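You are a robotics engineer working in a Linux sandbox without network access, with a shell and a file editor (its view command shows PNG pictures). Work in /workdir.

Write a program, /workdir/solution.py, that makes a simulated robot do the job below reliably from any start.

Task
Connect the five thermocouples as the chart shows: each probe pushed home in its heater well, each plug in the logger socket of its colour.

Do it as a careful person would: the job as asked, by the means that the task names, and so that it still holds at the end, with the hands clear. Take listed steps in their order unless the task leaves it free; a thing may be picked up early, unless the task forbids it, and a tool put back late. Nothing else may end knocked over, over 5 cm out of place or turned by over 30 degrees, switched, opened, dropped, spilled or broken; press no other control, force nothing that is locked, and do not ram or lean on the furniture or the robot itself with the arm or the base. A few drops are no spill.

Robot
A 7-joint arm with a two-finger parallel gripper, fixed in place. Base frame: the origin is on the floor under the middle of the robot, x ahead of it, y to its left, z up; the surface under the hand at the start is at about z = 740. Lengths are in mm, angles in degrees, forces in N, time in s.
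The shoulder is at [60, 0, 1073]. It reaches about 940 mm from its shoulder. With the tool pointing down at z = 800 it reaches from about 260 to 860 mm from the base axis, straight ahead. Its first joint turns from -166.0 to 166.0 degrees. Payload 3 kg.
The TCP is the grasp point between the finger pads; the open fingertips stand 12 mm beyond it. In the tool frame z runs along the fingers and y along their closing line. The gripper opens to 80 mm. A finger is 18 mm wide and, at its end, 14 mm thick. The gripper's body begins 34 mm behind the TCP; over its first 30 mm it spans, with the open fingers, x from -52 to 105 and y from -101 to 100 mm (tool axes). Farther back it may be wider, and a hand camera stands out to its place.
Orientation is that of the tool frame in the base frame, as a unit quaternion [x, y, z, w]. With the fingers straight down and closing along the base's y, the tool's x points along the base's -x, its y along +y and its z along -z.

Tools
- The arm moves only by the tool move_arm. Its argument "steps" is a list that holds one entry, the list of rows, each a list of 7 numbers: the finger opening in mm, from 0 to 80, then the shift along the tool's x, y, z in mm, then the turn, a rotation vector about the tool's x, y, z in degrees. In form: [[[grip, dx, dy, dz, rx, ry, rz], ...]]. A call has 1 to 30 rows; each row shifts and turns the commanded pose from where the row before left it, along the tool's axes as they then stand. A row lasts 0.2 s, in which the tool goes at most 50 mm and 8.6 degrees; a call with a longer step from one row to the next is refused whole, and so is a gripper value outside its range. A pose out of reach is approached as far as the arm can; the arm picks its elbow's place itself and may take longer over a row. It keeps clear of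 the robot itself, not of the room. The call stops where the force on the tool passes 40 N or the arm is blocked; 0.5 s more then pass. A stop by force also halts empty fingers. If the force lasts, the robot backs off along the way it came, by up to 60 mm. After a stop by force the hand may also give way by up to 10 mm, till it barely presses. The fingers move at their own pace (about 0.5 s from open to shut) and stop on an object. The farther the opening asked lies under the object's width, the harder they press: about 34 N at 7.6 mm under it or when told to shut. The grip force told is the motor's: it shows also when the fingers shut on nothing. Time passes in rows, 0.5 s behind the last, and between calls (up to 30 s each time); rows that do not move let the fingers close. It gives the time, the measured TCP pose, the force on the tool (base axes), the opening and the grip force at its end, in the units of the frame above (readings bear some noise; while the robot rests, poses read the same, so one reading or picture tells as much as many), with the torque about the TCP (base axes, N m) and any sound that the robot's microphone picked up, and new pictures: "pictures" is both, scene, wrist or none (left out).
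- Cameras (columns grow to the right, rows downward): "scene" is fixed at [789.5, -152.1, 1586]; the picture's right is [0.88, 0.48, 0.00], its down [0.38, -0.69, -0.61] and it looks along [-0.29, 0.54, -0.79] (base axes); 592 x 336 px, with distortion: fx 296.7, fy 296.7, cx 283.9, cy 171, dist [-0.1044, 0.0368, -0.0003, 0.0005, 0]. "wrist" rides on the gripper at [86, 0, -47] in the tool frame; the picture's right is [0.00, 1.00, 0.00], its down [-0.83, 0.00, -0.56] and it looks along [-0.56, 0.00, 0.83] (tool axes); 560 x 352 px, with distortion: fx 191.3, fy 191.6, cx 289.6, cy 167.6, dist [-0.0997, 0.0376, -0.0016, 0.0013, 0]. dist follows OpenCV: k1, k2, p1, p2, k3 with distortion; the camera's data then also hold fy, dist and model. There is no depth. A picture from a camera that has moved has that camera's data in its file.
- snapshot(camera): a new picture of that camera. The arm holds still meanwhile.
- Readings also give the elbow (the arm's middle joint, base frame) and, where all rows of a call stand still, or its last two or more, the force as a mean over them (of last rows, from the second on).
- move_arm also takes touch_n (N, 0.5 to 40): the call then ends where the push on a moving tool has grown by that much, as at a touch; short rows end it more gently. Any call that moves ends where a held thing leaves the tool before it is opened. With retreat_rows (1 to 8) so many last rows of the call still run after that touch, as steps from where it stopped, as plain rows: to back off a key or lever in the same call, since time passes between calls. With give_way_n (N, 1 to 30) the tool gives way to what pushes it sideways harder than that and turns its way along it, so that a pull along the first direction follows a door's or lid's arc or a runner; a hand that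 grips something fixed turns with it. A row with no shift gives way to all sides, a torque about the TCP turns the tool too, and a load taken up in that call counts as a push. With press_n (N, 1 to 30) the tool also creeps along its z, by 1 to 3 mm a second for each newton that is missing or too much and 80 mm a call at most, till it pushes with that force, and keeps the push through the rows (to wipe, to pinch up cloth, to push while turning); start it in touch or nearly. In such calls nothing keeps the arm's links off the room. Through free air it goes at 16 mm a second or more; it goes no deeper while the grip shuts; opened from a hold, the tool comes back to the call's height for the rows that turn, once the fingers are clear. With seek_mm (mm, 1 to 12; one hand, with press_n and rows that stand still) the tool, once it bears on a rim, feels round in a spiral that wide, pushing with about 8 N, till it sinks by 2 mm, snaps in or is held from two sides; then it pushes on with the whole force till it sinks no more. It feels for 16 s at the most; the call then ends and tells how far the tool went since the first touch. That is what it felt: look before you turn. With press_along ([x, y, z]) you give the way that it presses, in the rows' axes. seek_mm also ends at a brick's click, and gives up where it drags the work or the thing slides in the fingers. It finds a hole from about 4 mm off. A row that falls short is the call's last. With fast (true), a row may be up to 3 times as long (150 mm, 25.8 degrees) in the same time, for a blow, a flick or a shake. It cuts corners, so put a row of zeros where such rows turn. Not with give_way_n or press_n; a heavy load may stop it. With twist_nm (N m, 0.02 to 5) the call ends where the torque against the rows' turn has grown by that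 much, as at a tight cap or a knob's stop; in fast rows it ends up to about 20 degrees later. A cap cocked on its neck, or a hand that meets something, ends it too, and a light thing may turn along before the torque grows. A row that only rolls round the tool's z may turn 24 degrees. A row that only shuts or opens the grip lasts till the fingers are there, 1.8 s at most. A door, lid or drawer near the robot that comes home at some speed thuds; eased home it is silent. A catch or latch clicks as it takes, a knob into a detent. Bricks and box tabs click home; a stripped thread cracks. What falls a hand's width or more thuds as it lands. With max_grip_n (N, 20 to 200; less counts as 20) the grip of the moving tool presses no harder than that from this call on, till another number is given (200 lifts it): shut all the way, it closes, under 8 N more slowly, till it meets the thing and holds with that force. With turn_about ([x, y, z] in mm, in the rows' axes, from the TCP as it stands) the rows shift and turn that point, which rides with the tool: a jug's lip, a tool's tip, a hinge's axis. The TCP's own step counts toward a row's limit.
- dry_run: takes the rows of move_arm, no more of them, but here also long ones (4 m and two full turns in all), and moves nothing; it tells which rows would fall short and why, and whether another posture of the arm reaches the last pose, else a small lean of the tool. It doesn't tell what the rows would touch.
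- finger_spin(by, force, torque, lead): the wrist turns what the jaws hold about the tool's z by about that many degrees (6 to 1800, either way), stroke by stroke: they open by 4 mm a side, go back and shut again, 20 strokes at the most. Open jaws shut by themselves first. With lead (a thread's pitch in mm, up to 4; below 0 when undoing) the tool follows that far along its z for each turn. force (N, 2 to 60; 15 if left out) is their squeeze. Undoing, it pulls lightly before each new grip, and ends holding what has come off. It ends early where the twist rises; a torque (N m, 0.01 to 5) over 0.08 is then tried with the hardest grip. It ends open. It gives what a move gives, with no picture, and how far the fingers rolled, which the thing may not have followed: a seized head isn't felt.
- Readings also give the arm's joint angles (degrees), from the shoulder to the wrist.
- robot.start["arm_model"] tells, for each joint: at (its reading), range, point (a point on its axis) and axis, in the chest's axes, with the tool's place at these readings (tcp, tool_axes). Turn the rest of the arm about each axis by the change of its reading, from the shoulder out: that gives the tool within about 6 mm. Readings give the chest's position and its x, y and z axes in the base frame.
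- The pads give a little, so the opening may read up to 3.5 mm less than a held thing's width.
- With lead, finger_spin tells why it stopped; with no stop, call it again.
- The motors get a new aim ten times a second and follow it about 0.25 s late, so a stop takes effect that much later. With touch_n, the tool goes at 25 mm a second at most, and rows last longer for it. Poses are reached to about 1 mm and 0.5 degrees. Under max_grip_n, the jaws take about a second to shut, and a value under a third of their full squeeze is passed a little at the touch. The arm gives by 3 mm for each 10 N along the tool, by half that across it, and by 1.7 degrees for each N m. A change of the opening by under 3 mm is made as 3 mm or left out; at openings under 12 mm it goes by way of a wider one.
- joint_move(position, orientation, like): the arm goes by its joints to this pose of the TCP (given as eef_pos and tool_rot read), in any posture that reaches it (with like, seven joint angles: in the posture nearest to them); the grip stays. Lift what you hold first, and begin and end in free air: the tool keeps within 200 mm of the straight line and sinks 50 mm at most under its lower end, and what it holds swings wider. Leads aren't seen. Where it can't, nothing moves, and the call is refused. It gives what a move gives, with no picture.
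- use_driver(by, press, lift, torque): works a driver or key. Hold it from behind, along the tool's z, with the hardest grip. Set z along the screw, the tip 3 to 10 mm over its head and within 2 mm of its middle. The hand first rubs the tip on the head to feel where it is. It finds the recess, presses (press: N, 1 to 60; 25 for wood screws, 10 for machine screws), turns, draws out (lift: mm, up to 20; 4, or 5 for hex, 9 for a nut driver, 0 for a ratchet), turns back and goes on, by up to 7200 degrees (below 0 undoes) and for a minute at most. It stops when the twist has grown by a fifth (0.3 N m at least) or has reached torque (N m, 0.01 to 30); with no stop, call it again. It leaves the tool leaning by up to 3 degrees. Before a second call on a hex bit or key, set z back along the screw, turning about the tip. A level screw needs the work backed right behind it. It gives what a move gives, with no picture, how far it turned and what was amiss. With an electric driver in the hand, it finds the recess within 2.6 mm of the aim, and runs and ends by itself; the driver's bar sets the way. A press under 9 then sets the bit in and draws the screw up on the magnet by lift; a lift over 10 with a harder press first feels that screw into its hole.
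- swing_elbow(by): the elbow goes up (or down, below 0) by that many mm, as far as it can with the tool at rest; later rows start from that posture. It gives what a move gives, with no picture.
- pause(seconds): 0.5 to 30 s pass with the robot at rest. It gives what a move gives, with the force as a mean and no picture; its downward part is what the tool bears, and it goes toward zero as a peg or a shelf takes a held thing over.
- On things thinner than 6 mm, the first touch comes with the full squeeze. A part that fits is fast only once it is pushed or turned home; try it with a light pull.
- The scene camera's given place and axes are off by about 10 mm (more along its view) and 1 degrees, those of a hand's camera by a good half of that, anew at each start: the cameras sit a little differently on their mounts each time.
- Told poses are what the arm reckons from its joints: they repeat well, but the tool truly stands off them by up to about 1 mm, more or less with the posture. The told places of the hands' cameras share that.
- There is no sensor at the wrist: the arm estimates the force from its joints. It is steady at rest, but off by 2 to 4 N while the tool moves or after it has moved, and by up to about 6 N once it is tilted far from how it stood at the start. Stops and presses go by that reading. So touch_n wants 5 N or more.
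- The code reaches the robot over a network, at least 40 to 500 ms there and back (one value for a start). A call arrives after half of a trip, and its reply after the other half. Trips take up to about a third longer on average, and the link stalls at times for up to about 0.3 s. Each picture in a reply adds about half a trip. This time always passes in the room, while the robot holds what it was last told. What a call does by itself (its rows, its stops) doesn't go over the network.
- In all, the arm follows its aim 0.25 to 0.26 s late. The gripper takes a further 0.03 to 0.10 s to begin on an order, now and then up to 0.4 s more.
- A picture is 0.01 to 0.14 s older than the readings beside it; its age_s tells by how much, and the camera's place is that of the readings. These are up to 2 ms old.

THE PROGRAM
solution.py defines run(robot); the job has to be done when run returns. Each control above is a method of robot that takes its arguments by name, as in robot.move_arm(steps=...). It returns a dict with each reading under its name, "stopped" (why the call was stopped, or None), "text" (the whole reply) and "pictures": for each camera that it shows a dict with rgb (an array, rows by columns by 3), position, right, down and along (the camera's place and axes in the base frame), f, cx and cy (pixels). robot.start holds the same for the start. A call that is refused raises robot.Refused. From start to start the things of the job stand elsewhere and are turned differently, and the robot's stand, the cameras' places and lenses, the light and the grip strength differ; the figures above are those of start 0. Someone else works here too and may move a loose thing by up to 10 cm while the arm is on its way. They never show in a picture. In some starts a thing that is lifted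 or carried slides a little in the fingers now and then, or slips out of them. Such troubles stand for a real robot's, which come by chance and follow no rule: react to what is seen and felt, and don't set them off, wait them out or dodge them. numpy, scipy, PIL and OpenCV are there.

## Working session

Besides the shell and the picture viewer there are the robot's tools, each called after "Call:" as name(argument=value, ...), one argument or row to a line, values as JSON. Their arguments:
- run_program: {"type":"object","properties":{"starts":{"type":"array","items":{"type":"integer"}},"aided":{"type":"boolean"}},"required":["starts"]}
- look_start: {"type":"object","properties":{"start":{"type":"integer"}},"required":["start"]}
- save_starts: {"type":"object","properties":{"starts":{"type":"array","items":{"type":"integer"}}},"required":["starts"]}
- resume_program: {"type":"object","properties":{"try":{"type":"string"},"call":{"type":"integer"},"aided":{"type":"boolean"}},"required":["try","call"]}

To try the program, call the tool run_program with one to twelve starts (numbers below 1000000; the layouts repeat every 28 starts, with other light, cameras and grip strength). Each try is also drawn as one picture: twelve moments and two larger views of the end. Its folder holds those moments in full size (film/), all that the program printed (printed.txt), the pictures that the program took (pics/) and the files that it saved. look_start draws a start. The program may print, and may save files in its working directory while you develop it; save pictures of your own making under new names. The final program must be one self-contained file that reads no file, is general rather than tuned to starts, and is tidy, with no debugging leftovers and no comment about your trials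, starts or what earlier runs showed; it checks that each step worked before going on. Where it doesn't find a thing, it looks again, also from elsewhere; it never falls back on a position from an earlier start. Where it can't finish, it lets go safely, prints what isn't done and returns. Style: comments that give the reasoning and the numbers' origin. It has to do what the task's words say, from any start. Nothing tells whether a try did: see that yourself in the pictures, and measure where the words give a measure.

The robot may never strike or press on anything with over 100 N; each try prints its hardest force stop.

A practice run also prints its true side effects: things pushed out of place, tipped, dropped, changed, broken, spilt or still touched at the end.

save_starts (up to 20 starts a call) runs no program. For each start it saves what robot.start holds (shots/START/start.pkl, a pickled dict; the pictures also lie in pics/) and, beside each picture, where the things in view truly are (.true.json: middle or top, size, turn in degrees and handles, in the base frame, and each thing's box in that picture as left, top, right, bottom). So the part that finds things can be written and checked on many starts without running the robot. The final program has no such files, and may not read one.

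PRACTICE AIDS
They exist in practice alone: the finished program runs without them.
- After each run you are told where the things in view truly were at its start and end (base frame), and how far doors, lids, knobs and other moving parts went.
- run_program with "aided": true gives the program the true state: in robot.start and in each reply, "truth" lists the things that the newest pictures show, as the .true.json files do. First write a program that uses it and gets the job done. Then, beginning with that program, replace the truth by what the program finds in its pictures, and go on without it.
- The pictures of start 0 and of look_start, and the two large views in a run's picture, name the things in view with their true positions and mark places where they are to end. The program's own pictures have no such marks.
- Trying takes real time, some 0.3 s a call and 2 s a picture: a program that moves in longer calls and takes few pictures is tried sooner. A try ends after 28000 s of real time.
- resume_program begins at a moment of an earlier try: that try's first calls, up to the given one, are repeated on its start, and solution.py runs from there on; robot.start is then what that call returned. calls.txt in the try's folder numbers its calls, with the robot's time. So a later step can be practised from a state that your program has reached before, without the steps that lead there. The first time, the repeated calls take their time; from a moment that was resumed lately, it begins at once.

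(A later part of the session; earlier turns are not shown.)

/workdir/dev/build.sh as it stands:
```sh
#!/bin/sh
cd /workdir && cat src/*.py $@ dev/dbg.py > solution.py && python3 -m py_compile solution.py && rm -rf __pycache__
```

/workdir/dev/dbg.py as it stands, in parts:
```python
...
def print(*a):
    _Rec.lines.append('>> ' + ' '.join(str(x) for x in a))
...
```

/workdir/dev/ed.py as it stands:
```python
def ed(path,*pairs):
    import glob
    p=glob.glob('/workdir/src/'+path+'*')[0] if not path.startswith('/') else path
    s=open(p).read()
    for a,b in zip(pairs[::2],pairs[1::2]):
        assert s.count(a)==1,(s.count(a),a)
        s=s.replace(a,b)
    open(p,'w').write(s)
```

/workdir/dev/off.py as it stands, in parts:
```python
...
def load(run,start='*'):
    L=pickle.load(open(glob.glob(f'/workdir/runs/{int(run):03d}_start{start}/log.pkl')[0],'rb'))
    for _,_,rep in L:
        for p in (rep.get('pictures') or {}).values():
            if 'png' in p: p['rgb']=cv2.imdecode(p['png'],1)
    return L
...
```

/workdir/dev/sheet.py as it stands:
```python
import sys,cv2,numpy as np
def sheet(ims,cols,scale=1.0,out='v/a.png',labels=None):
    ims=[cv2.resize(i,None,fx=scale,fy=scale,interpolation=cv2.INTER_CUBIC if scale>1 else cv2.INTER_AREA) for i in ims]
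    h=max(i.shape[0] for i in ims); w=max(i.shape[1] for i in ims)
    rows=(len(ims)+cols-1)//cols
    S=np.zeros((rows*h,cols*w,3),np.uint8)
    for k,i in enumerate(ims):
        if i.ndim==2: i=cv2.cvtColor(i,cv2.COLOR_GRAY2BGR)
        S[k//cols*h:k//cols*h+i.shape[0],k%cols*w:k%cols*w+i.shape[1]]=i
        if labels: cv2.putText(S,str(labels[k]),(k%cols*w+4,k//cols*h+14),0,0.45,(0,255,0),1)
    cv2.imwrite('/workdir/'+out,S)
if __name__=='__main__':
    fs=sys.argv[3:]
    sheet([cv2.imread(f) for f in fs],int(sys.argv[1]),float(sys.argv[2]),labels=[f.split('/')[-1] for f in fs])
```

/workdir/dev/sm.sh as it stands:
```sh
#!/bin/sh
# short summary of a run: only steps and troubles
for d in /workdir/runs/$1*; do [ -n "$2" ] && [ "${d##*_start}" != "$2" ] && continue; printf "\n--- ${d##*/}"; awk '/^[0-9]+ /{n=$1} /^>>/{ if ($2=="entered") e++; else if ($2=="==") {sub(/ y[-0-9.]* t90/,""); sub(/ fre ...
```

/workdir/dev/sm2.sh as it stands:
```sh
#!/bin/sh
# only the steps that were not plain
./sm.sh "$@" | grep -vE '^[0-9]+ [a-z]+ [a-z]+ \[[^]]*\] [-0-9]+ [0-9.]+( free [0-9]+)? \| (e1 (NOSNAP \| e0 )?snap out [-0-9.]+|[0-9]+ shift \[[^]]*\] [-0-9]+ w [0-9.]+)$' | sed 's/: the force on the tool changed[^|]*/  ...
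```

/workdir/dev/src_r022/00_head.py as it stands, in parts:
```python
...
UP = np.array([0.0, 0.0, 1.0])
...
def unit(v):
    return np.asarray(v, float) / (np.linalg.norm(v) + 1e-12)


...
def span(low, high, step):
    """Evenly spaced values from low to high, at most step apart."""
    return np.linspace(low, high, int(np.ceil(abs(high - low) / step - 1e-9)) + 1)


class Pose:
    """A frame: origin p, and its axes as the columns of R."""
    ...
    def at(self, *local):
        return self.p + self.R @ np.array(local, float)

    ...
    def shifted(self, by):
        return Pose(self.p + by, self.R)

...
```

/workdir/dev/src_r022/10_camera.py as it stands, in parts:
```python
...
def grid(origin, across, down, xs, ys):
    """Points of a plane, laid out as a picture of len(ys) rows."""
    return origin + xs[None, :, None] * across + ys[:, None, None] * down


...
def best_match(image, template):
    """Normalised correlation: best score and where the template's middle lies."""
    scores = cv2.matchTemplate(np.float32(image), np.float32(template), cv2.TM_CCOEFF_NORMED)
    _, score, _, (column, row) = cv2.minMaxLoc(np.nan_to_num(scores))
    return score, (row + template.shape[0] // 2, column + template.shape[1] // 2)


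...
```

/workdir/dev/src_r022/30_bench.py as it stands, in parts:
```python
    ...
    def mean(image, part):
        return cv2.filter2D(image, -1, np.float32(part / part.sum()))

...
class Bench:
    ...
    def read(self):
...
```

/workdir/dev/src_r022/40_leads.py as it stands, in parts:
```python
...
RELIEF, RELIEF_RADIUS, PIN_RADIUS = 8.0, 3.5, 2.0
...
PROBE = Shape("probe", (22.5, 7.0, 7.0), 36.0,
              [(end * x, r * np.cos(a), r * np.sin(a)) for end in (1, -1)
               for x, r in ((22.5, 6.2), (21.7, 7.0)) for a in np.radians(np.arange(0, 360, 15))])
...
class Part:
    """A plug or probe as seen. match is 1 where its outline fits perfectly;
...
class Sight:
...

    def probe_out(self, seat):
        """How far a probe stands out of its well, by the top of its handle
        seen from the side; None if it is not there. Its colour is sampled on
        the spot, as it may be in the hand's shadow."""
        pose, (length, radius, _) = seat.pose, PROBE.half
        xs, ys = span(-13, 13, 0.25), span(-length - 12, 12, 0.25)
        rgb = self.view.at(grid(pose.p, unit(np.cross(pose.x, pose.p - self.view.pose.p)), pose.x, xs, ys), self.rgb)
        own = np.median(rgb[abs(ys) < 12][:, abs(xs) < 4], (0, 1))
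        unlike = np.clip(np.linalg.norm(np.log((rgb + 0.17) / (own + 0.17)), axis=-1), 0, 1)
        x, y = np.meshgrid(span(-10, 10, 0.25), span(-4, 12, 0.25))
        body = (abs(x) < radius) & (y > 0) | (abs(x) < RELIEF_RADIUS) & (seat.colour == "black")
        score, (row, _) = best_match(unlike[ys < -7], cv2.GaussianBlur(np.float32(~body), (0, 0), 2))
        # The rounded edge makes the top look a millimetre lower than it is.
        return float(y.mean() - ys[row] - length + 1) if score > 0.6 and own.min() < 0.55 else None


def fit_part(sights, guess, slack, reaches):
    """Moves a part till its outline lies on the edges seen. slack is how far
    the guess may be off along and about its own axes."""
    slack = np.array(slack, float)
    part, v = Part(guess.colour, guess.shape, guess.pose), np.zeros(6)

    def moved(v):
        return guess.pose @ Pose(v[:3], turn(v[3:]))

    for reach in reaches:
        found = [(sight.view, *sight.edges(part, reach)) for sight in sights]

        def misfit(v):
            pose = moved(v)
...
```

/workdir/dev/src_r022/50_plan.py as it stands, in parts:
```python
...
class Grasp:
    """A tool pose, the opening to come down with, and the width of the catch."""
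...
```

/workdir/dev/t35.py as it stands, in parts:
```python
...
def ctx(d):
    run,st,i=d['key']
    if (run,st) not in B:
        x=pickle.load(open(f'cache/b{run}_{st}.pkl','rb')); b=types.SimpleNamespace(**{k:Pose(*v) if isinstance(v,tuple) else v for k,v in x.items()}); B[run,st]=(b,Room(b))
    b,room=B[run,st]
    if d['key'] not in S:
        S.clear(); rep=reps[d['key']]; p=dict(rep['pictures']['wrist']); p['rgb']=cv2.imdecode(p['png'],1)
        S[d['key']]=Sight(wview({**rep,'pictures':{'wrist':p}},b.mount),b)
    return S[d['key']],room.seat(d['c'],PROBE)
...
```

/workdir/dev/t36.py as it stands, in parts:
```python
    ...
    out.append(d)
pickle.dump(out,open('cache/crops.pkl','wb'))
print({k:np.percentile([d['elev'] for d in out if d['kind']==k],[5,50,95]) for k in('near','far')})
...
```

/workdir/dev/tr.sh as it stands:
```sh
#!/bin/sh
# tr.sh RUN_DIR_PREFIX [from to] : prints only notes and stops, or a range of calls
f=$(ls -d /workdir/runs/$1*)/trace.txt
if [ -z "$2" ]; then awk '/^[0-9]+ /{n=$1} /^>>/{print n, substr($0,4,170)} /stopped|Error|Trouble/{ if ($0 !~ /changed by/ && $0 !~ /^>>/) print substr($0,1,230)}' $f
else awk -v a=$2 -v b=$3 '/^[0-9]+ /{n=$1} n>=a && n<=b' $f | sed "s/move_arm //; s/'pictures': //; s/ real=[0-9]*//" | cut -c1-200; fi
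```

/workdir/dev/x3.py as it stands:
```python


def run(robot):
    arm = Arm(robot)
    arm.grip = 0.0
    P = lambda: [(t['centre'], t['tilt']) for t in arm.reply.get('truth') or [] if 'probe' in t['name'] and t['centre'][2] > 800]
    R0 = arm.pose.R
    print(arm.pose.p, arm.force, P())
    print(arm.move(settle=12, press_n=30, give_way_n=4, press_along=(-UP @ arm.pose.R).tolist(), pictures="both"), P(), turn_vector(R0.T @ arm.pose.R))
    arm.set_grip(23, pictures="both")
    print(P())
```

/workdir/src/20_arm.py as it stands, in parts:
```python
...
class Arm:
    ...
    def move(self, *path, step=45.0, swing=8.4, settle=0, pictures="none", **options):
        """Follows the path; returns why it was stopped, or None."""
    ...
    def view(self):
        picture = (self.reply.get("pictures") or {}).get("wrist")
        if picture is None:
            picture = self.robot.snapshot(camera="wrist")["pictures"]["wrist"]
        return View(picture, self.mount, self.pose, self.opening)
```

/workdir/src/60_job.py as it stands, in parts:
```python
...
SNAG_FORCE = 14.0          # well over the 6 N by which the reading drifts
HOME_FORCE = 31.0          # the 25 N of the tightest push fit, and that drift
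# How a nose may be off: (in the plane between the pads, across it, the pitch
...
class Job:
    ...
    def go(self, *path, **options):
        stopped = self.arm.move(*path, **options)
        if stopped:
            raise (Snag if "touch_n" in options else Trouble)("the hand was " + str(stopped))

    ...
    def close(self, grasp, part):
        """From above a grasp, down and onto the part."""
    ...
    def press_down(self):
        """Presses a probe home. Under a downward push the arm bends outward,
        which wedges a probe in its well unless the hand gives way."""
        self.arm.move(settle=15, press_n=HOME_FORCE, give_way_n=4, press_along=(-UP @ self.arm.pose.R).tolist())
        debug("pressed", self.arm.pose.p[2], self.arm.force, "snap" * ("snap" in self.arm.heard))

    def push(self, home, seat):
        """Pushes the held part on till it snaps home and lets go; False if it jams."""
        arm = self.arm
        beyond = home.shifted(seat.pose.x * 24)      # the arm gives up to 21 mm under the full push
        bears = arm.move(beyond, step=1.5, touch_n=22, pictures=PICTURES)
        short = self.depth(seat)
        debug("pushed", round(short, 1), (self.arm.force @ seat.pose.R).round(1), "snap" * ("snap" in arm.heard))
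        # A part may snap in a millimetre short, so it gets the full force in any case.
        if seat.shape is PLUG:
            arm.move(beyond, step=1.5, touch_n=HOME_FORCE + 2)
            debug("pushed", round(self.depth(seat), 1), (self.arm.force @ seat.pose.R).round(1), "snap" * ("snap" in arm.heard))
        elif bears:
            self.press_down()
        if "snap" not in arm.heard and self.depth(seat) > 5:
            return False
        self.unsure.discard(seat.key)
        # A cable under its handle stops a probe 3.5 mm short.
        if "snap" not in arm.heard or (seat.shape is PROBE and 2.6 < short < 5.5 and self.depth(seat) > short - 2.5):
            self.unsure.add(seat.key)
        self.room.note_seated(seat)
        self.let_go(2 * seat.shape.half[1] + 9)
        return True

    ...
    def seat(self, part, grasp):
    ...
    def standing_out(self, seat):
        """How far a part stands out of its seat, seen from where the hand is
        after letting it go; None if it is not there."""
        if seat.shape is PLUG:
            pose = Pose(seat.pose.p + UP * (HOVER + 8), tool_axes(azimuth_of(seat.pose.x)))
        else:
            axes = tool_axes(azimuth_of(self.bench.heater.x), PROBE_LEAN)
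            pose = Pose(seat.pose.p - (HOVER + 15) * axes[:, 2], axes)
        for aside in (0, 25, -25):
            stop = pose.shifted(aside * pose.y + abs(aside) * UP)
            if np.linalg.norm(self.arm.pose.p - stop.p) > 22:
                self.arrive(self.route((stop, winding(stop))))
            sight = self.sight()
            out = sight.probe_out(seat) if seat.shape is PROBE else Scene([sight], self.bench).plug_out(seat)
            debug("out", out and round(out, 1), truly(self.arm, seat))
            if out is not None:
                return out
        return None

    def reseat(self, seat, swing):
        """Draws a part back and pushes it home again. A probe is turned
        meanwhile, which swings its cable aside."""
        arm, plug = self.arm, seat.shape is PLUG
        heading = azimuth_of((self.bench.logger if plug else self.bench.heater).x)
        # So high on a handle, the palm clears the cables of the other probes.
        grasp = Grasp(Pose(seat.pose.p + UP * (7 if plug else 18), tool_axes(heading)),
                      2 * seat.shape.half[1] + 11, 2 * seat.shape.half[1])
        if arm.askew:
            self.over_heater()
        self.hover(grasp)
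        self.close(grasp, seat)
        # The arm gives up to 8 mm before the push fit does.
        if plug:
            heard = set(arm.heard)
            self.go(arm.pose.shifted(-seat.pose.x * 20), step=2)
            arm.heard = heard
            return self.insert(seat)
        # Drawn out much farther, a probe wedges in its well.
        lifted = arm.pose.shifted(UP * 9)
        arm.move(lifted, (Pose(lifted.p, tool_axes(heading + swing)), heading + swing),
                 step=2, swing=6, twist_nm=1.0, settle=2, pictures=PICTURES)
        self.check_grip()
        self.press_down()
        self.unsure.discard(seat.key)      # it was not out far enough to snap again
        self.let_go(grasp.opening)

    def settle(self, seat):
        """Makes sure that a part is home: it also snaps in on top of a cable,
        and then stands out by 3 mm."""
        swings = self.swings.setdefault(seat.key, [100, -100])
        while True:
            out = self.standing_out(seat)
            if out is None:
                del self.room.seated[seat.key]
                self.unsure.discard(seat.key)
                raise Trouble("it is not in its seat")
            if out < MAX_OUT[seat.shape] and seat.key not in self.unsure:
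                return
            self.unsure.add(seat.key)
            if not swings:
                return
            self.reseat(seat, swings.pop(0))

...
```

View /workdir/v/a.png

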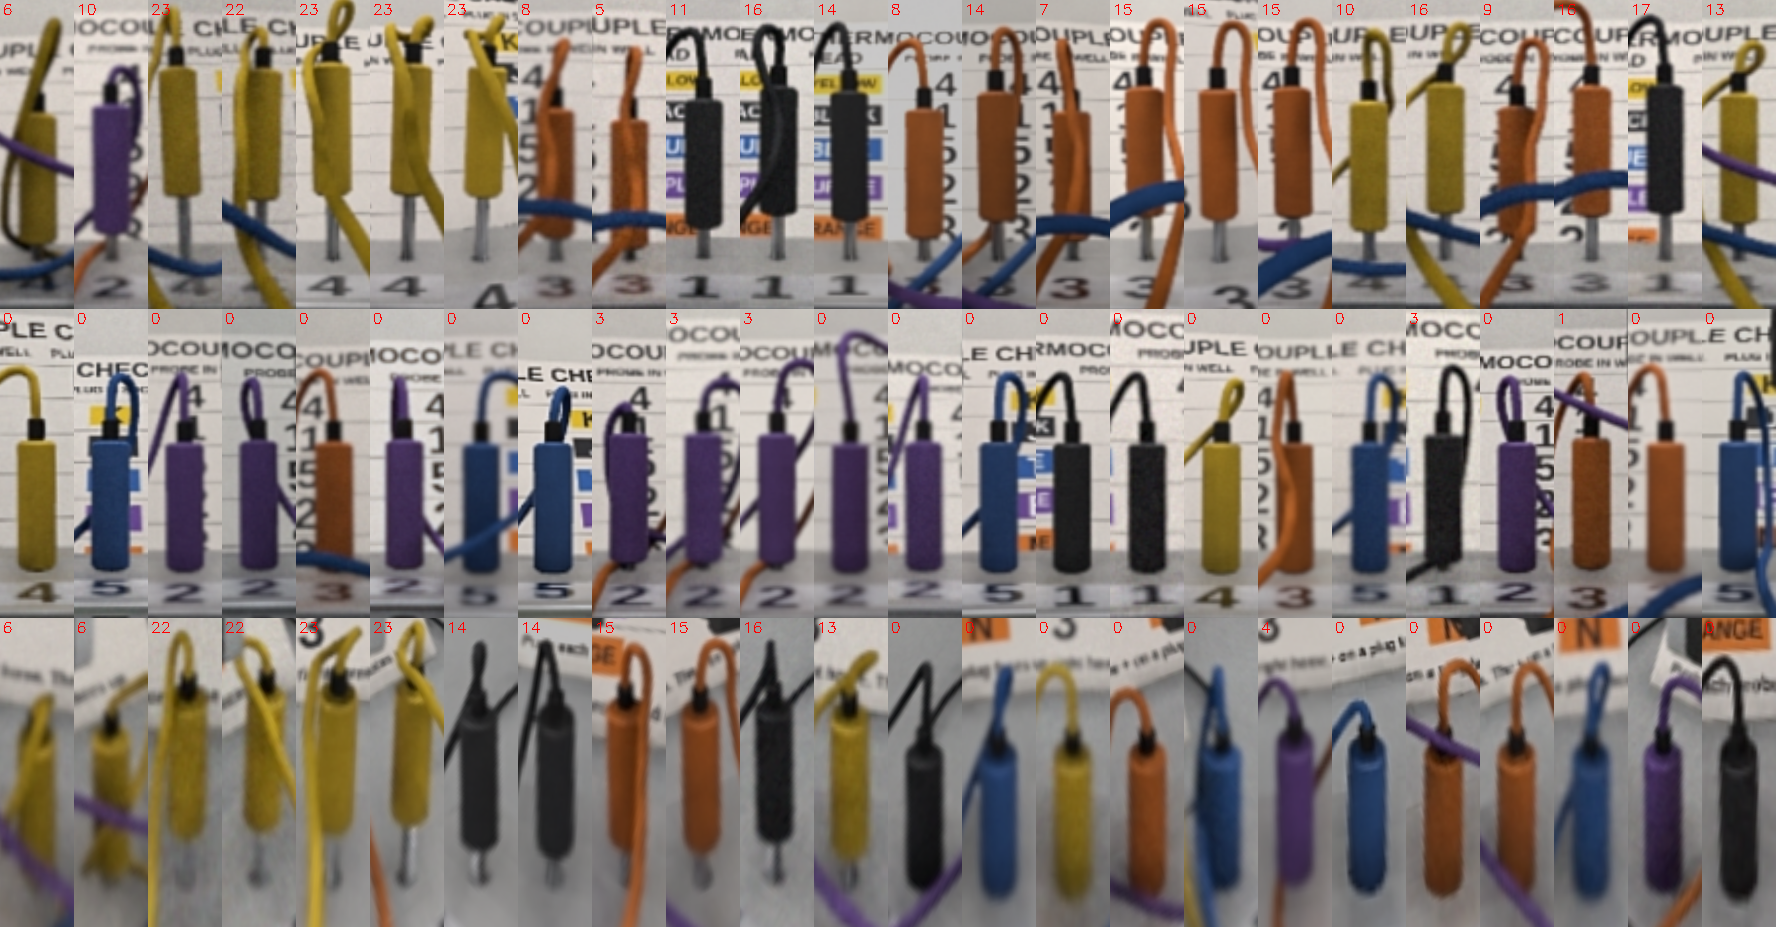

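```bash
cd /workdir/dev; cat > t37.py <<'EOF'
from off import *
data=pickle.load(open('cache/crops.pkl','rb'))
xs,ys=span(-13,13,0.25),span(-70,40,0.25); length,radius=22.5,7
def f(d,cap=1.0,lo=0.0,own_rng=(-20,0),mid=1,shrink=0):
    rgb=np.float32(d['rgb'])
    own=np.median(rgb[(ys>own_rng[0])&(ys<own_rng[1])][:,abs(xs)<4],(0,1))
    unlike=np.clip(np.linalg.norm(np.log((rgb+0.17)/(own+0.17)),axis=-1),lo,cap)
    t=np.tan(np.radians(d['elev'])); end=length+radius*t+4
    x,y=np.meshgrid(span(-10,10,0.25),span(-round(end),round(end),0.25))
    bulge=lambda r:t*np.sqrt(np.maximum(r*r-x*x,0))
    body=(abs(x)<radius)&(abs(y)<length-shrink+bulge(radius))
    relief=(abs(x)<RELIEF_RADIUS)&(y<bulge(RELIEF_RADIUS)-length)
    body=body|relief if d['c']=='black' else body&~relief
    score,(row,_)=best_match(unlike,cv2.GaussianBlur(np.float32(~body),(0,0),2))
    return -ys[row],score,own.min()
for kw in (dict(),dict(cap=.7),dict(cap=.7,lo=.2),dict(cap=.9,lo=.25),dict(cap=.55,lo=.15),dict(cap=.7,lo=.2,shrink=.5)):
    print(kw)
    for d in data: d['out'],d['s'],d['m']=f(d,**kw)
    for kind in('near','far'):
        for name,lo,hi in(('home',-2,0),('pinched',2,4),('out',5,50)):
            D=[d for d in data if d['kind']==kind and lo<=d['true']<=hi]
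            e=np.array([d['out']-(d['true'] if name=='out' else 0) for d in D]); s=np.array([d['s'] for d in D])
            print('  ',kind,name,len(D),np.percentile(e,[0,2,10,50,90,98,100]).round(1),'score',np.percentile(s,[0,2,50]).round(2))
EOF
timeout 550 python3 t37.py
```

```text
{}
   near home 270 [-1.5 -1.5 -1.2 -0.8 -0.2  1.2 19.2] score [0.64 0.71 0.9 ]
   near pinched 56 [0.8 1.  1.  2.2 3.2 3.9 9.5] score [0.72 0.74 0.87]
   near out 33 [-1.  -0.7 -0.2  0.2  1.9 10.9 13.5] score [0.65 0.68 0.84]
   far home 494 [-4.2 -2.2 -1.2 -0.2  0.8  2.8 24.8] score [0.26 0.62 0.84]
   far pinched 28 [0.5 0.5 0.9 1.2 3.1 3.6 3.8] score [0.79 0.79 0.82]
   far out 28 [-2.5 -2.5 -2.1  0.9  2.5  5.4  8.8] score [0.68 0.69 0.81]
{'cap': 0.7}
   near home 270 [-1.8 -1.5 -1.  -0.5  0.   1.2 14. ] score [0.61 0.67 0.86]
   near pinched 56 [0.8 1.  1.2 2.5 3.4 4.2 9.8] score [0.68 0.69 0.87]
   near out 33 [-0.8 -0.8 -0.2  0.5  2.1 11.1 13.5] score [0.56 0.61 0.82]
   far home 494 [-4.2 -1.5 -0.8  0.5  1.5  3.6 29. ] score [0.25 0.56 0.79]
   far pinched 28 [1.5 1.6 1.9 2.5 3.6 4.3 5. ] score [0.73 0.74 0.82]
   far out 28 [-2.5 -2.1 -1.1  1.5  2.6  6.   9.2] score [0.59 0.61 0.76]
{'cap': 0.7, 'lo': 0.2}
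   near home 270 [-1.5 -1.5 -1.2 -0.6  0.   1.2 14. ] score [0.62 0.68 0.88]
   near pinched 56 [0.8 1.  1.2 2.5 3.4 4.2 9.8] score [0.69 0.7  0.87]
   near out 33 [-0.8 -0.8 -0.2  0.5  2.1 11.1 13.5] score [0.57 0.62 0.83]
   far home 494 [-4.2 -1.5 -0.8  0.2  1.2  3.6 28.8] score [0.26 0.55 0.81]
   far pinched 28 [1.5 1.5 1.7 2.4 3.5 4.2 4.8] score [0.75 0.75 0.83]
   far out 28 [-2.8 -2.6 -1.2  1.4  2.5  5.9  9. ] score [0.6  0.62 0.77]
{'cap': 0.9, 'lo': 0.25}
   near home 270 [-1.5 -1.5 -1.2 -0.8  0.   1.2 19.2] score [0.64 0.71 0.9 ]
   near pinched 56 [0.8 1.  1.  2.2 3.2 3.9 9.5] score [0.71 0.72 0.86]
   near out 33 [-1.  -0.7 -0.2  0.2  1.9 10.9 13.5] score [0.65 0.67 0.84]
   far home 494 [-4.2 -2.3 -1.2 -0.2  1.   3.  25.2] score [0.3  0.6  0.84]
   far pinched 28 [0.5 0.5 0.8 1.4 2.7 3.5 3.5] score [0.78 0.79 0.82]
   far out 28 [-2.2 -2.2 -2.   1.   2.5  5.5  8.8] score [0.66 0.67 0.8 ]
{'cap': 0.55, 'lo': 0.15}
   near home 270 [-1.8 -1.5 -1.  -0.5  0.5  2.4 14.5] score [0.59 0.65 0.85]
   near pinched 56 [0.8 1.  1.2 2.5 3.4 4.2 9.8] score [0.63 0.66 0.86]
   near out 33 [-0.8 -0.8 -0.4  0.5  2.1 11.4 13.5] score [0.34 0.51 0.81]
   far home 494 [-4.2 -1.2 -0.2  0.8  1.8  7.6 29.8] score [0.23 0.51 0.74]
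   far pinched 28 [1.2 1.7 2.2 3.  3.8 4.7 5.5] score [0.71 0.71 0.81]
   far out 28 [-3.2 -3.1 -1.   1.8  2.8  5.9  9. ] score [0.57 0.58 0.74]
{'cap': 0.7, 'lo': 0.2, 'shrink': 0.5}
   near home 270 [-1.8 -1.5 -1.2 -0.8  0.   2.2 19.5] score [0.62 0.69 0.89]
   near pinched 56 [1.  1.  1.4 2.4 3.2 3.9 9.2] score [0.7  0.71 0.87]
   near out 33 [-1.  -0.8 -0.5  0.   2.  10.7 13.2] score [0.57 0.62 0.84]
   far home 494 [-4.2 -2.  -1.  -0.   1.   3.6 28.8] score [0.25 0.56 0.82]
   far pinched 28 [1.2 1.2 1.2 2.  3.1 3.9 4.8] score [0.76 0.76 0.83]
   far out 28 [-2.8 -2.6 -1.8  1.   2.2  5.6  8.8] score [0.61 0.63 0.78]
```

```bash
cd /workdir/dev; cat > t37.py <<'EOF'
from off import *
data=pickle.load(open('cache/crops.pkl','rb'))
xs,ys=span(-13,13,0.25),span(-70,40,0.25); length,radius=22.5,7
def f(d,cap=1.0,below=12,above=4,reach=4,old=False):
    rgb=np.float32(d['rgb'])
    own=np.median(rgb[abs(ys+10)<10][:,abs(xs)<4],(0,1))
    unlike=np.clip(np.linalg.norm(np.log((rgb+0.17)/(own+0.17)),axis=-1),0,cap)
    t=np.tan(np.radians(d['elev'])); end=round(length+radius*t+above)
    x,y=np.meshgrid(span(-10,10,0.25),span(-end,end,0.25))
    bulge=lambda r:t*np.sqrt(np.maximum(r*r-x*x,0))
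    body=(abs(x)<radius)&(abs(y)<length+bulge(radius))
    relief=(abs(x)<RELIEF_RADIUS)&(y<bulge(RELIEF_RADIUS)-length)
    body=body|relief if d['c']=='black' else body&~relief
    T=cv2.GaussianBlur(np.float32(~body),(0,0),2)
    score,(row,_)=best_match(unlike,T); rough=-ys[row]
    if old:
        x,y=np.meshgrid(span(-10,10,0.25),span(-4,12,0.25)); body=(abs(x)<radius)&(y>0)|(abs(x)<RELIEF_RADIUS)&(d['c']=='black')
        k=(ys>=-length-12)&(ys<-7); s2,(row,_)=best_match(unlike[k],cv2.GaussianBlur(np.float32(~body),(0,0),2))
        return max(4-ys[k][row]-length+1,rough*(rough>6)),s2,own.min()
    top=y[:,0]<below-length; k=(ys>=-end-rough-reach)&(ys<below-length-rough+reach)
    s2,(row,_)=best_match(unlike[k],T[top])
    return y[top].mean()-ys[k][row],s2,own.min()
for kw in (dict(old=True),dict(),dict(cap=.7),dict(cap=.8,below=8),dict(cap=.8,below=6,above=3)):
    print(kw)
    for d in data: d['out'],d['s'],d['m']=f(d,**kw)
    for kind in('near','far'):
        for name,lo,hi in(('home',-2,0),('pinched',2,4),('out',5,50)):
            D=[d for d in data if d['kind']==kind and lo<=d['true']<=hi]
            e=np.array([d['out']-(d['true'] if name=='out' else 0) for d in D]); s=np.array([d['s'] for d in D])
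            print('  ',kind,name,len(D),np.percentile(e,[0,2,10,50,90,98,100]).round(1),'score',np.percentile(s,[0,2,50]).round(2))
EOF
timeout 550 python3 t37.py
```

```text
{'old': True}
   near home 270 [ 0.   0.   0.  -0.   0.5  1.9 19.2] score [0.45 0.8  0.9 ]
   near pinched 56 [0.  2.2 2.5 3.2 4.1 4.5 9.5] score [0.78 0.8  0.88]
   near out 33 [-0.5 -0.5  0.   0.5  2.6 10.9 13.5] score [0.55 0.57 0.73]
   far home 494 [ 0.  -0.   0.   0.8  2.2  3.8 24.8] score [0.47 0.68 0.84]
   far pinched 28 [0.  0.1 1.1 3.5 5.  5.2 5.2] score [0.73 0.74 0.84]
   far out 28 [-6.  -4.1 -2.1  0.9  2.5  5.4  8.8] score [0.63 0.63 0.75]
{}
   near home 270 [-4.1 -3.  -2.4 -1.4 -0.9  1.1 18.1] score [0.37 0.76 0.89]
   near pinched 56 [-3.1  0.2  0.6  1.6  2.6  3.4  5.4] score [0.75 0.76 0.87]
   near out 33 [-2.1 -2.  -1.6 -0.6  0.8  6.8  9.4] score [0.43 0.52 0.83]
   far home 494 [-5.9 -5.1 -4.6 -3.6 -0.6  1.1 28.6] score [0.37 0.59 0.78]
   far pinched 28 [-2.6 -2.6 -2.  -0.6  1.   2.2  2.6] score [0.66 0.66 0.77]
   far out 28 [-5.9 -5.6 -4.9 -3.  -0.6  4.8  7.9] score [0.61 0.62 0.74]
{'cap': 0.7}
   near home 270 [-4.6 -3.4 -2.4 -1.6 -0.9 -0.6 17.9] score [0.28 0.73 0.88]
   near pinched 56 [-2.9 -0.1  0.5  1.6  2.4  3.1  5.6] score [0.72 0.75 0.87]
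   near out 33 [-2.4 -2.2 -1.9 -0.6  0.6  7.   9.4] score [0.37 0.48 0.82]
   far home 494 [-6.1 -5.1 -4.5 -3.4  0.4  2.2 30.9] score [0.32 0.54 0.75]
   far pinched 28 [-2.6 -2.4 -2.1 -1.   0.5  2.1  2.4] score [0.63 0.64 0.74]
   far out 28 [-5.4 -5.2 -5.1 -2.6  0.1  4.4  6.9] score [0.53 0.55 0.69]
{'cap': 0.8, 'below': 8}
   near home 270 [-4.6 -3.1 -2.4 -1.6 -0.9 -0.6 17.6] score [0.27 0.76 0.87]
   near pinched 56 [-0.1  0.1  0.5  1.6  2.4  3.1  5.4] score [0.68 0.71 0.85]
   near out 33 [-2.1 -2.1 -1.9 -0.9  1.4  7.8 11.6] score [0.28 0.33 0.82]
   far home 494 [-5.9 -5.1 -4.6 -3.6 -0.4  3.3 30.9] score [0.33 0.51 0.71]
   far pinched 28 [-2.6 -2.6 -2.4 -1.   0.6  2.4  2.6] score [0.56 0.57 0.7 ]
   far out 28 [-5.4 -5.4 -5.1 -2.9  1.3  6.7 11.1] score [0.49 0.5  0.64]
{'cap': 0.8, 'below': 6, 'above': 3}
   near home 270 [-3.6 -3.1 -2.4 -1.6 -0.9 -0.6 17.6] score [0.28 0.74 0.86]
   near pinched 56 [0.1 0.1 0.6 1.6 2.4 3.1 5.1] score [0.63 0.7  0.84]
   near out 33 [-1.9 -1.9 -1.6 -0.9  0.6  7.9 11.9] score [0.24 0.27 0.8 ]
   far home 494 [-5.6 -5.1 -4.6 -3.4  0.9  3.5 30.4] score [0.34 0.47 0.67]
   far pinched 28 [-2.6 -2.5 -2.4 -0.9  1.1  3.   4.1] score [0.5  0.5  0.65]
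   far out 28 [-5.4 -5.4 -5.1 -2.9  2.7  7.4 12.1] score [0.39 0.41 0.61]
```

```bash
cd /workdir/dev; cat > p1.py <<'EOF'
f='/workdir/src/40_leads.py'; s=open(f).read()
a=s.index('    def probe_out(self, seat):'); b=s.index('def fit_part(')
s=s[:a]+'''    def probe_out(self, seat):
        """How far a probe stands out of its well, by its handle seen from the
        side; None if it is not there. Its colour is sampled on the spot, as it
        may be in the hand's shadow."""
        pose, (length, radius, _) = seat.pose, PROBE.half
        xs, ys = span(-13, 13, 0.25), span(-length - PROBE.nose - 9, length + 13, 0.25)
        across = unit(np.cross(pose.x, pose.p - self.view.pose.p))
        rgb = self.view.at(grid(pose.p, across, pose.x, xs, ys), self.rgb)
        own = np.median(rgb[abs(ys + 8) < 12][:, abs(xs) < 4], (0, 1))
        unlike = np.clip(np.linalg.norm(np.log((rgb + 0.17) / (own + 0.17)), axis=-1), 0, 1)

        def rise(first, last, most):
            """How well a stretch of the handle's outline matches, and how far above its place."""
            x, y = np.meshgrid(span(-10, 10, 0.25), span(first, last, 0.25))
            relief = (abs(x) < RELIEF_RADIUS) & (y < 0)
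            body = (abs(x) < radius) & (abs(y) < length) | relief & (seat.colour == "black")
            rows = (ys >= first - most) & (ys < last + 3.5)
            score, (row, _) = best_match(unlike[rows], cv2.GaussianBlur(np.float32(~body), (0, 0), 2))
            return score, float(y.mean() - ys[rows][row])

        score, out = rise(-length - 9, length + 9, PROBE.nose)
        if out < 6:
            # The top alone tells it more finely, as a cable under the foot has the handle's colour.
            score, out = rise(-length - 4, -length + 12, 8)
            out += 1      # the rounded edge makes the top look lower than it is
        return out if score > 0.55 and own.min() < 0.55 else None


'''+s[b:]
open(f,'w').write(s)
from ed import ed
ed('60','''HOME_FORCE = 31.0          # the 25 N of the tightest push fit, and that drift''','''HOME_FORCE = 30.0          # the most that the arm presses with; the tightest push fit takes 25 N''',
'touch_n=HOME_FORCE + 2)','touch_n=HOME_FORCE + 3)',
'self.arm.move(settle=15, press_n=HOME_FORCE','self.go(settle=15, press_n=HOME_FORCE')
EOF
python3 p1.py; sed -i 's/B\[run,st\]=(b,Room(b))/b.grey=np.array([150.,150,150]); B[run,st]=(b,Room(b))/; s/    for d in data:$/    for d in sorted(data,key=lambda d:(d["key"][:2],d["kind"],d["key"])):/' t35.py; timeout 560 python3 t35.py
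```

```text
near home 272 None 1 med 0.0 mad 0.2 says home 265
    18:2:206/blu/0/2.5 19:16:281/ora/0/21.0 21:12:336/ora/0/13.5 22:20:271/ora/1/2.0 22:20:370/yel/0/2.25 22:21:246/blu/0/2.0 27:27:305/ora/0/None
near pinched 56 None 0 med 0.2 mad 0.2 says home 1
    19:18:332/bla/3/-2.25
near out 33 None 1 med -0.2 mad 0.2 says home 0
    
far home 496 None 1 med 0.8 mad 0.8 says home 407
far pinched 28 None 0 med 0.2 mad 0.8 says home 7
    19:18:337/bla/3/-2.25 20:6:423/pur/3/1.75 20:6:429/pur/3/1.25 20:6:435/pur/3/1.75 22:23:340/blu/3/1.5 27:27:524/pur/2/0.5 27:27:609/pur/2/1.0
far out 28 None 0 med -3.2 mad 1.0 says home 1
    19:9:422/yel/6/-0.5
```

```bash
cd /workdir/dev; cat > p1.py <<'EOF'
from ed import ed
ed('40','return out if score > 0.55 and own.min() < 0.55 else None','return out if score > 0.55 and own.min() < 0.55 and out > -1.8 else None')
ed('60','''        for aside in (0, 25, -25):
''','''        found = None
        for aside in (0, 25, -25):
''','''            if out is not None:
                return out
        return None
''','''            found = found if out is None else out
            # A cable across the view may hide the part, or make it look far out.
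            if out is not None and out < 6:
                break
        return found
''','''    def reseat(self, seat, swing):''','''    def reseat(self, seat, swing, out=0.0):''',
'''        # So high on a handle, the palm clears the cables of the other probes.
        grasp = Grasp(Pose(seat.pose.p + UP''','''        part = Part(*seat.key, seat.pose.shifted(-seat.pose.x * out))
        # So high on a handle, the palm clears the cables of the other probes.
        grasp = Grasp(Pose(part.pose.p + UP''','self.close(grasp, seat)','self.close(grasp, part)',
'''        # Drawn out much farther, a probe wedges in its well.
        lifted = arm.pose.shifted(UP * 9)''','''        lifted = arm.pose.shifted(UP * np.clip(13 - out, 0, 9))''',
'self.reseat(seat, swings.pop(0))','self.reseat(seat, swings.pop(0), max(out, 0.0))')
EOF
python3 p1.py; ./tr.sh 027_start1 | awk '$1>=206 && $1<=215 || $1>=296 && $1<=353' | cut -c1-120; ./tr.sh 027_start1 350 352; for s in 26 0 2 3 8; do ./sm2.sh 027 $s | grep -v park | sed 's/ | [0-9]* pressed [^|]*snap out/ out/' | grep -vE '\| e1 snap (\| e0 snap )?out [-0-9.]+$'; done
```

```text
207 hover 0.89 [-0.8  0.1 -0. ] -0.1
211 held T[0 0 0] y18.0 t90
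213 held T[ 0  0 -1] y137.0 t1
296 held T[ 1 -1  0] y135.0 t1
299 entered 0 0 19.2 [ 1.6 -0.6  2.5]
300 pushed 0.8 [ 0.6 -0.6  2.7] snap
300 pressed 856.0 [ 2.3  1.5 -0.6] snap
302 out 0.0 T[ 0 -1  1] y135.0 t0
304 well black purple 0 False
307 == black probe [ 57. 317.   7.] 27 0.86 free 200.0 T[ 0 -2  0] y-18.0 t90
310 hover 0.76 [-0.5  0.1 -0. ] -0.1
314 held T[0 0 1] y-16.0 t90
317 held T[ 0 -1  0] y134.0 t2
320 entered 0 0 20.5 [ 0.6 -0.7  2.3]
321 pushed -0.3 [ 0.8 -0.4  2. ] snap
321 pressed 854.5 [ 1.7  1.1 -0.8] snap
323 out 0.0 T[ 0 -1  1] y134.0 t0
328 inspect black plug [0.25]
328 inspect purple plug [0.0]
328 inspect orange plug [-0.25]
328 inspect blue plug [0.5]
328 inspect yellow plug [0.0]
328 inspect yellow probe [0.75, 0.5]
328 inspect blue probe [1.0, 1.25]
328 inspect orange probe [9.0, 8.0]
328 inspect purple probe [2.75, 1.5]
328 inspect black probe [2.0, 2.5]
329 out 1.2 T[-15  -1   0] y5.0 t1
330 out -0.2 T[ 0 -1  1] y134.0 t0
331 All five thermocouples are connected.

--- 027_start26
185 blue probe [-35 356 7] 65 0.85 | e1 snap out -0.8 | 202 well orange yellow 26 [-22 -9 29]
205 orange probe [57 262 7] 52 0.88 y6 t89 | 210 shift [-80 260 7] 15 w 14.0
301 black probe [120 278 7] 20 0.82 | e1 snap out -1 | 325 All five thermocouples are connected.

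--- 027_start0
39 black plug [-79 99 7] 8 0.84 | e2 NOSNAP | e0 snap out 0.5
132 yellow plug [51 -315 7] 25 0.91 | e10 NOSNAP | e0 snap out 0.5
199 blue probe [19 381 7] 55 0.92 free 128 | e1 snap out 0.5 | 216 well orange yellow 52 [-21 -9 31]
300 black probe [-42 260 7] 31 0.89 | e1 snap out 0.2 out 0.5 | 323 All five thermocouples are connected.

--- 027_start2
78 purple plug [147 -189 6] -12 0.89 | 79 tow [-38 -148 12] [-59 13 0]
238 blue probe [6 360 7] 64 0.93 | e1 snap out 0.5 | 255 well orange yellow 46 [-21 -9 30]
315 black probe [-119 218 7] -24 0.87 | e1 snap out -0.2 | 336 All five thermocouples are connected.

--- 027_start3
244 blue probe [153 265 7] 33 0.9 | e1 snap out -0.5 | 262 well orange yellow 3 [-24 -9 31]
303 purple probe [21 -281 7] -27 0.9 | e4 snap out -0.5
335 black probe [-94 192 7] 32 0.85 | e4 snap out -0.5 | 367 All five thermocouples are connected.

--- 027_start8
93 orange plug [72 292 6] 7 0.73 free 0 | 94 tow [32 288 12] [-60 -7 0]
220 blue probe [132 294 7] 81 0.9 | e2 NOSNAP | 238 pressed 867.6 [-0.3 -2 2.1] | e7 NOSNAP | 261 pressed 872.7 [1.1 -0.6 0.1] | e1 NOSNAP | 266 pressed 876.4 [-3.4 -1.3 3.3] | 267 blue probe: it does not go in
278 blue probe [131 291 7] 106 0.9 | e3 NOSNAP | 298 pressed 877.2 [-1 -1.4 2.3] | 341 blue probe: it does not go in
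388 blue probe [101 299 7] 83 0.9 | e14 NOSNAP | 401 pressed 867.7 [-0.8 -2.1 2.6] | e1 NOSNAP | 406 pressed 866.1 [1.2 -1 -2.2] | e8 snap out 0.5 | 438 well orange yellow 43 [-21 -9 31]
504 black probe [-60 260 7] 35 0.87 | e1 snap out -0.2 out -1 | 527 All five thermocouples are connected.awk: warning: command line argument `/workdir/runs/027_start1' is a directory: skipped
awk: warning: command line argument `/workdir/runs/027_start1' is a directory: skipped
```

```bash
cd /workdir/dev; sed -i 's|^f=.*|f=/workdir/runs/$1/trace.txt|' tr.sh; c() { sed 's/  */ /g; s/entered /e/; s/\[ /[/g' | tr '\n' '|'; echo; echo; }; ./tr.sh 027_start1 | awk '$1>=206 && $1<=215 || $1>=296 && $1<=353' | cut -c1-120 | c; ./tr.sh 027_start1 350 352; ./tr.sh 027_start8 | awk '$1>=220 && $1<=300 || $1>=388 && $1<=436' | cut -c1-120 | c
```

```text
206 == orange probe [-119. 259. 7.] 83 0.9 free 200.0 T[0 0 0] y38.0 t90|209 hover 0.89 [-0.4 0.6 0.1] -0.1|213 held T[0 0 0] y38.0 t90|214 move_arm n=20 {'touch_n': 14.0} t=662.3 real=1013 p=[168.0, 535.8, 857.5] F=[-0.5, -0.3, 0.5] w=0.0 q=[47, 20, 30, 1|214 orange probe: the hand was stopped in row 4: the held thing left the tool; the commanded pose is now the measured on|296 == orange probe [-96. 234. 7.] 82 0.9 free 200.0 T[0 -1 0] y37.0 t90|299 hover 0.9 [0.1 0.3 0.1] -0.0|303 held T[0 0 1] y37.0 t90|306 held T[0 0 -1] y135.0 t7|309 e0 0 0.1 [-0.3 -1.3 0.3]|312 e-2 0 0.0 [-0.5 -2.1 0.3]|315 e2 0 -0.1 [-0.7 -1.7 0.7]|318 e-4 0 0.3 [-0.3 -1.8 0.1]|321 e4 0 -0.0 [-0.4 -2.5 1.1]|324 e-4.5 0 0.2 [0.3 -2.3 -0. ]|327 e-6 0 0.5 [0.6 -1.8 0.7]|330 e6 0 0.0 [-0.4 -2.2 -0.4]|333 e-1 1.7 -0.0 [0.1 -2.7 0.1]|336 e-1 -1.7 0.0 [-0.4 -1.6 0.8]|339 e1 1.7 0.0 [-0.1 -2.7 1. ]|342 e1 -1.7 0.2 [0.9 -1.1 1.2]|346 e-8 0 13.3 [0. -2. 1.3]|347 pushed 2.8 [-1.7 -3.3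 -2.8] |347 pressed 857.9 [0.4 -4.3 1.7] |349 out 3.8 T[-3 0 1] y137.0 t0|352 orange probe: the fingers did not get all the way down|

350 n=11 {'both'} t=995.4 p=[496.4, 539.1, 923.9] F=[-0.3, -1.4, 1.4] w=25.7 q=[51, 34, 0, 91, 0, 54, 5]  
351 n=8 {'touch_n': 12} t=997.8 p=[496.5, 539.7, 886.3] F=[1.8, -1.0, 2.7] w=25.7 q=[51, 37, 0, 91, 0, 50, 5]  
352 n=8 {'touch_n': 9} t=1000.0 p=[496.1, 541.5, 873.3] F=[1.8, 2.5, 8.1] w=25.7 q=[51, 38, 0, 92, 0, 48, 5]  
>> orange probe: the fingers did not get all the way down
220 == blue probe [132. 294. 7.] 81 0.9 free 200.0 T[-1 0 0] y35.0 t90|223 hover 0.88 [0.4 0.1 -0.1] -0.2|227 held T[0 1 0] y35.0 t90|230 held T[0 0 -1] y136.0 t5|233 e0 0 1.1 [-2.3 0.4 1.2]|237 e-2 0 13.4 [-1.8 -0.8 1.1]|238 pushed 13.0 [-2.1 -1.2 -1.6] |238 pressed 867.6 [-0.3 -2. 2.1] |241 e2 0 1.3 [0.3 2.1 -0.2]|244 e-4 0 0.3 [-1.8 0.6 0.4]|247 e4 0 0.8 [-1.2 0.2 2.2]|250 e-4.5 0 0.8 [-2.2 1.1 1.1]|253 e-6 0 0.7 [-1.4 2. 1. ]|256 e6 0 0.5 [-2.7 0.8 0.3]|260 e-1 1.7 13.5 [-2.2 -0.6 -0.4]|261 pushed 18.0 [-0.1 -1.2 0.4] |261 pressed 872.7 [1.1 -0.6 0.1] |265 e-1 -1.7 13.9 [-1.4 1.5 0.9]|266 pushed 21.7 [-3.3 1.5 -3.3] |266 pressed 876.4 [-3.4 -1.3 3.3] |267 blue probe: it does not go in|278 == blue probe [131. 291. 7.] 106 0.9 free 200.0 T[0 1 0] y61.0 t90|280 hover 0.89 [-0. 0.1 -0. ] -0.1|284 held T[0 0 1] y61.0 t90|287 held T[1 -1 2] y106.0 t1|290 e0 0 -0.6 [-2.2 0.9 0.5]|293 e-2 0 -0.7 [-2.6 1.8 0.8]|297 e2 0 13.1 [-2.5 -0.4 -3.3]|298 pushed 22.6 [-2.3 -0.3 -1.7] |298 pressed 877.2 [-1. -1.4 2.3] |388 == blue probe [101. 299. 7.] 83 0.9 free 200.0 T[0 0 0] y38.0 t90|390 hover 0.88 [0.2 0.1 -0. ] -0.0|394 held T[0 0 0] y37.0 t90|397 held T[0 0 0] y50.0 t1|400 e0 0 14.9 [-3.8 0.2 0.8]|401 pushed 13.3 [-2.6 -0.9 -2.1] |401 pressed 867.7 [-0.8 -2.1 2.6] |405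 e-2 0 13.1 [-1.5 0.6 -0.6]|406 pushed 11.7 [2.2 -1.6 0.1] |406 pressed 866.1 [1.2 -1. -2.2] |409 e2 0 0.2 [-2.9 1.5 0.8]|412 e-4 0 0.5 [-1.2 1.6 0.4]|415 e4 0 0.4 [-1.7 1.1 0.9]|418 e-4.5 0 0.4 [-1. 1.8 1.7]|421 e-6 0 0.4 [-2.5 0.4 1.3]|424 e6 0 0.4 [-2.5 0.9 1.1]|427 e-1 1.7 1.7 [-1.4 0.4 0.3]|431 e-1 -1.7 16.7 [0.6 0.6 -0.3]|432 pushed -0.6 [-1.3 2.1 -0.3] snap|432 pressed 853.8 [-1.7 1.3 1.3] snap|434 out 0.5 T[0 -2 -1] y47.0 t1|
```

```bash
cd /workdir/dev; sed -i 's/settle=12/settle=15/' x3.py; ./build.sh dev/x3.py
```

```text
(no output)
```

Call:
resume_program(
  try="027_start8",
  call=238,
  aided=true,
)

```text
start 8: the program ran to its end; ended at 735 s after 2 calls; force stops 0; side effects: tc blue lead is still touched; picture: runs/028_start8/film.png
truly, at the start (base frame, mm): yellow thermocouple lead middle [579.0, 107.0, 742.0]; thermocouple plug middle [600.0, 242.0, 746.0], turned -18.0 degrees; thermocouple probe middle [643.0, 233.0, 747.0], turned -18.0 degrees; black thermocouple lead middle [152.0, 487.0, 742.0]; thermocouple plug middle [262.0, 573.0, 746.0], turned -56.0 degrees; thermocouple probe middle [228.0, 599.0, 747.0], turned -44.0 degrees; blue thermocouple lead middle [283.0, 725.0, 747.0]; thermocouple plug middle [391.0, 787.0, 746.0], turned -10.0 degrees; thermocouple probe middle [349.0, 799.0, 747.0], turned -10.0 degrees; purple thermocouple lead middle [586.0, 294.0, 742.0]; thermocouple plug middle [662.0, 405.0, 746.0], turned -39.0 degrees; thermocouple probe middle [699.0, 381.0, 747.0], turned -39.0 degrees; orange thermocouple lead middle [149.0, 608.0, 742.0]; thermocouple plug middle [246.0, 703.0, 746.0], turned -38.0 degrees; thermocouple probe middle [214.0, 734.0, 747.0], turned -36.0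 degrees
truly, at the end (base frame, mm): yellow thermocouple lead middle [425.0, 460.0, 816.0]; thermocouple probe middle [527.0, 510.0, 837.0], turned 135.0 degrees; black thermocouple lead middle [220.0, 397.0, 744.0]; thermocouple plug middle [359.0, 468.0, 776.0], turned -45.0 degrees; thermocouple probe middle [194.0, 556.0, 747.0], turned -10.0 degrees; blue thermocouple lead middle [457.0, 479.0, 831.0]; thermocouple plug middle [392.0, 435.0, 776.0], turned -45.0 degrees; thermocouple probe middle [556.0, 480.0, 837.0], turned 138.0 degrees; purple thermocouple lead middle [494.0, 302.0, 747.0]; thermocouple plug middle [425.0, 401.0, 776.0], turned -45.0 degrees; thermocouple probe middle [697.0, 378.0, 747.0], turned -50.0 degrees; orange thermocouple lead middle [304.0, 456.0, 755.0]; thermocouple plug middle [458.0, 368.0, 776.0], turned -45.0 degrees; wiring chart middle [671.0, 685.0, 873.0], turned -42.0 degrees
>> [([527.0, 510.0, 837.0], 0), ([556.0, 480.0, 837.0], 0)] real 26
```

```bash
cd /workdir/dev; cat $(ls -d ../runs/0*_start8 | tail -1)/trace.txt | cut -c1-300; ./build.sh; cp -r ../src src_r029
```

```text
>> [550.3 475.4 867.8] [-0.3 -2.   2.1] [([527.0, 510.0, 837.0], 0), ([557.0, 481.0, 851.0], 1)]
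1 move_arm n=15 {'pictures': 'both', 'press_n': 30, 'give_way_n': 4, 'press_along': [0.711299270714963, 0.0005676769917916658, 0.7028890561270638]} t=733.3 real=18 p=[550.1, 474.5, 852.2] F=[-1.6, -1.0, 29.9] w=12.6 q=[33, 40, 13, 120, 11, -27, -17] snap 
>> None [([527.0, 510.0, 837.0], 0), ([556.0, 480.0, 837.0], 0)] [-0.08457278 -1.41768275  0.02624277]
2 move_arm n=1 {'pictures': 'both'} t=735.0 real=26 p=[550.5, 475.1, 851.0] F=[-0.2, 1.5, 1.7] w=22.7 q=[33, 40, 13, 120, 11, -27, -17]  
>> [([527.0, 510.0, 837.0], 0), ([556.0, 480.0, 837.0], 0)]
```

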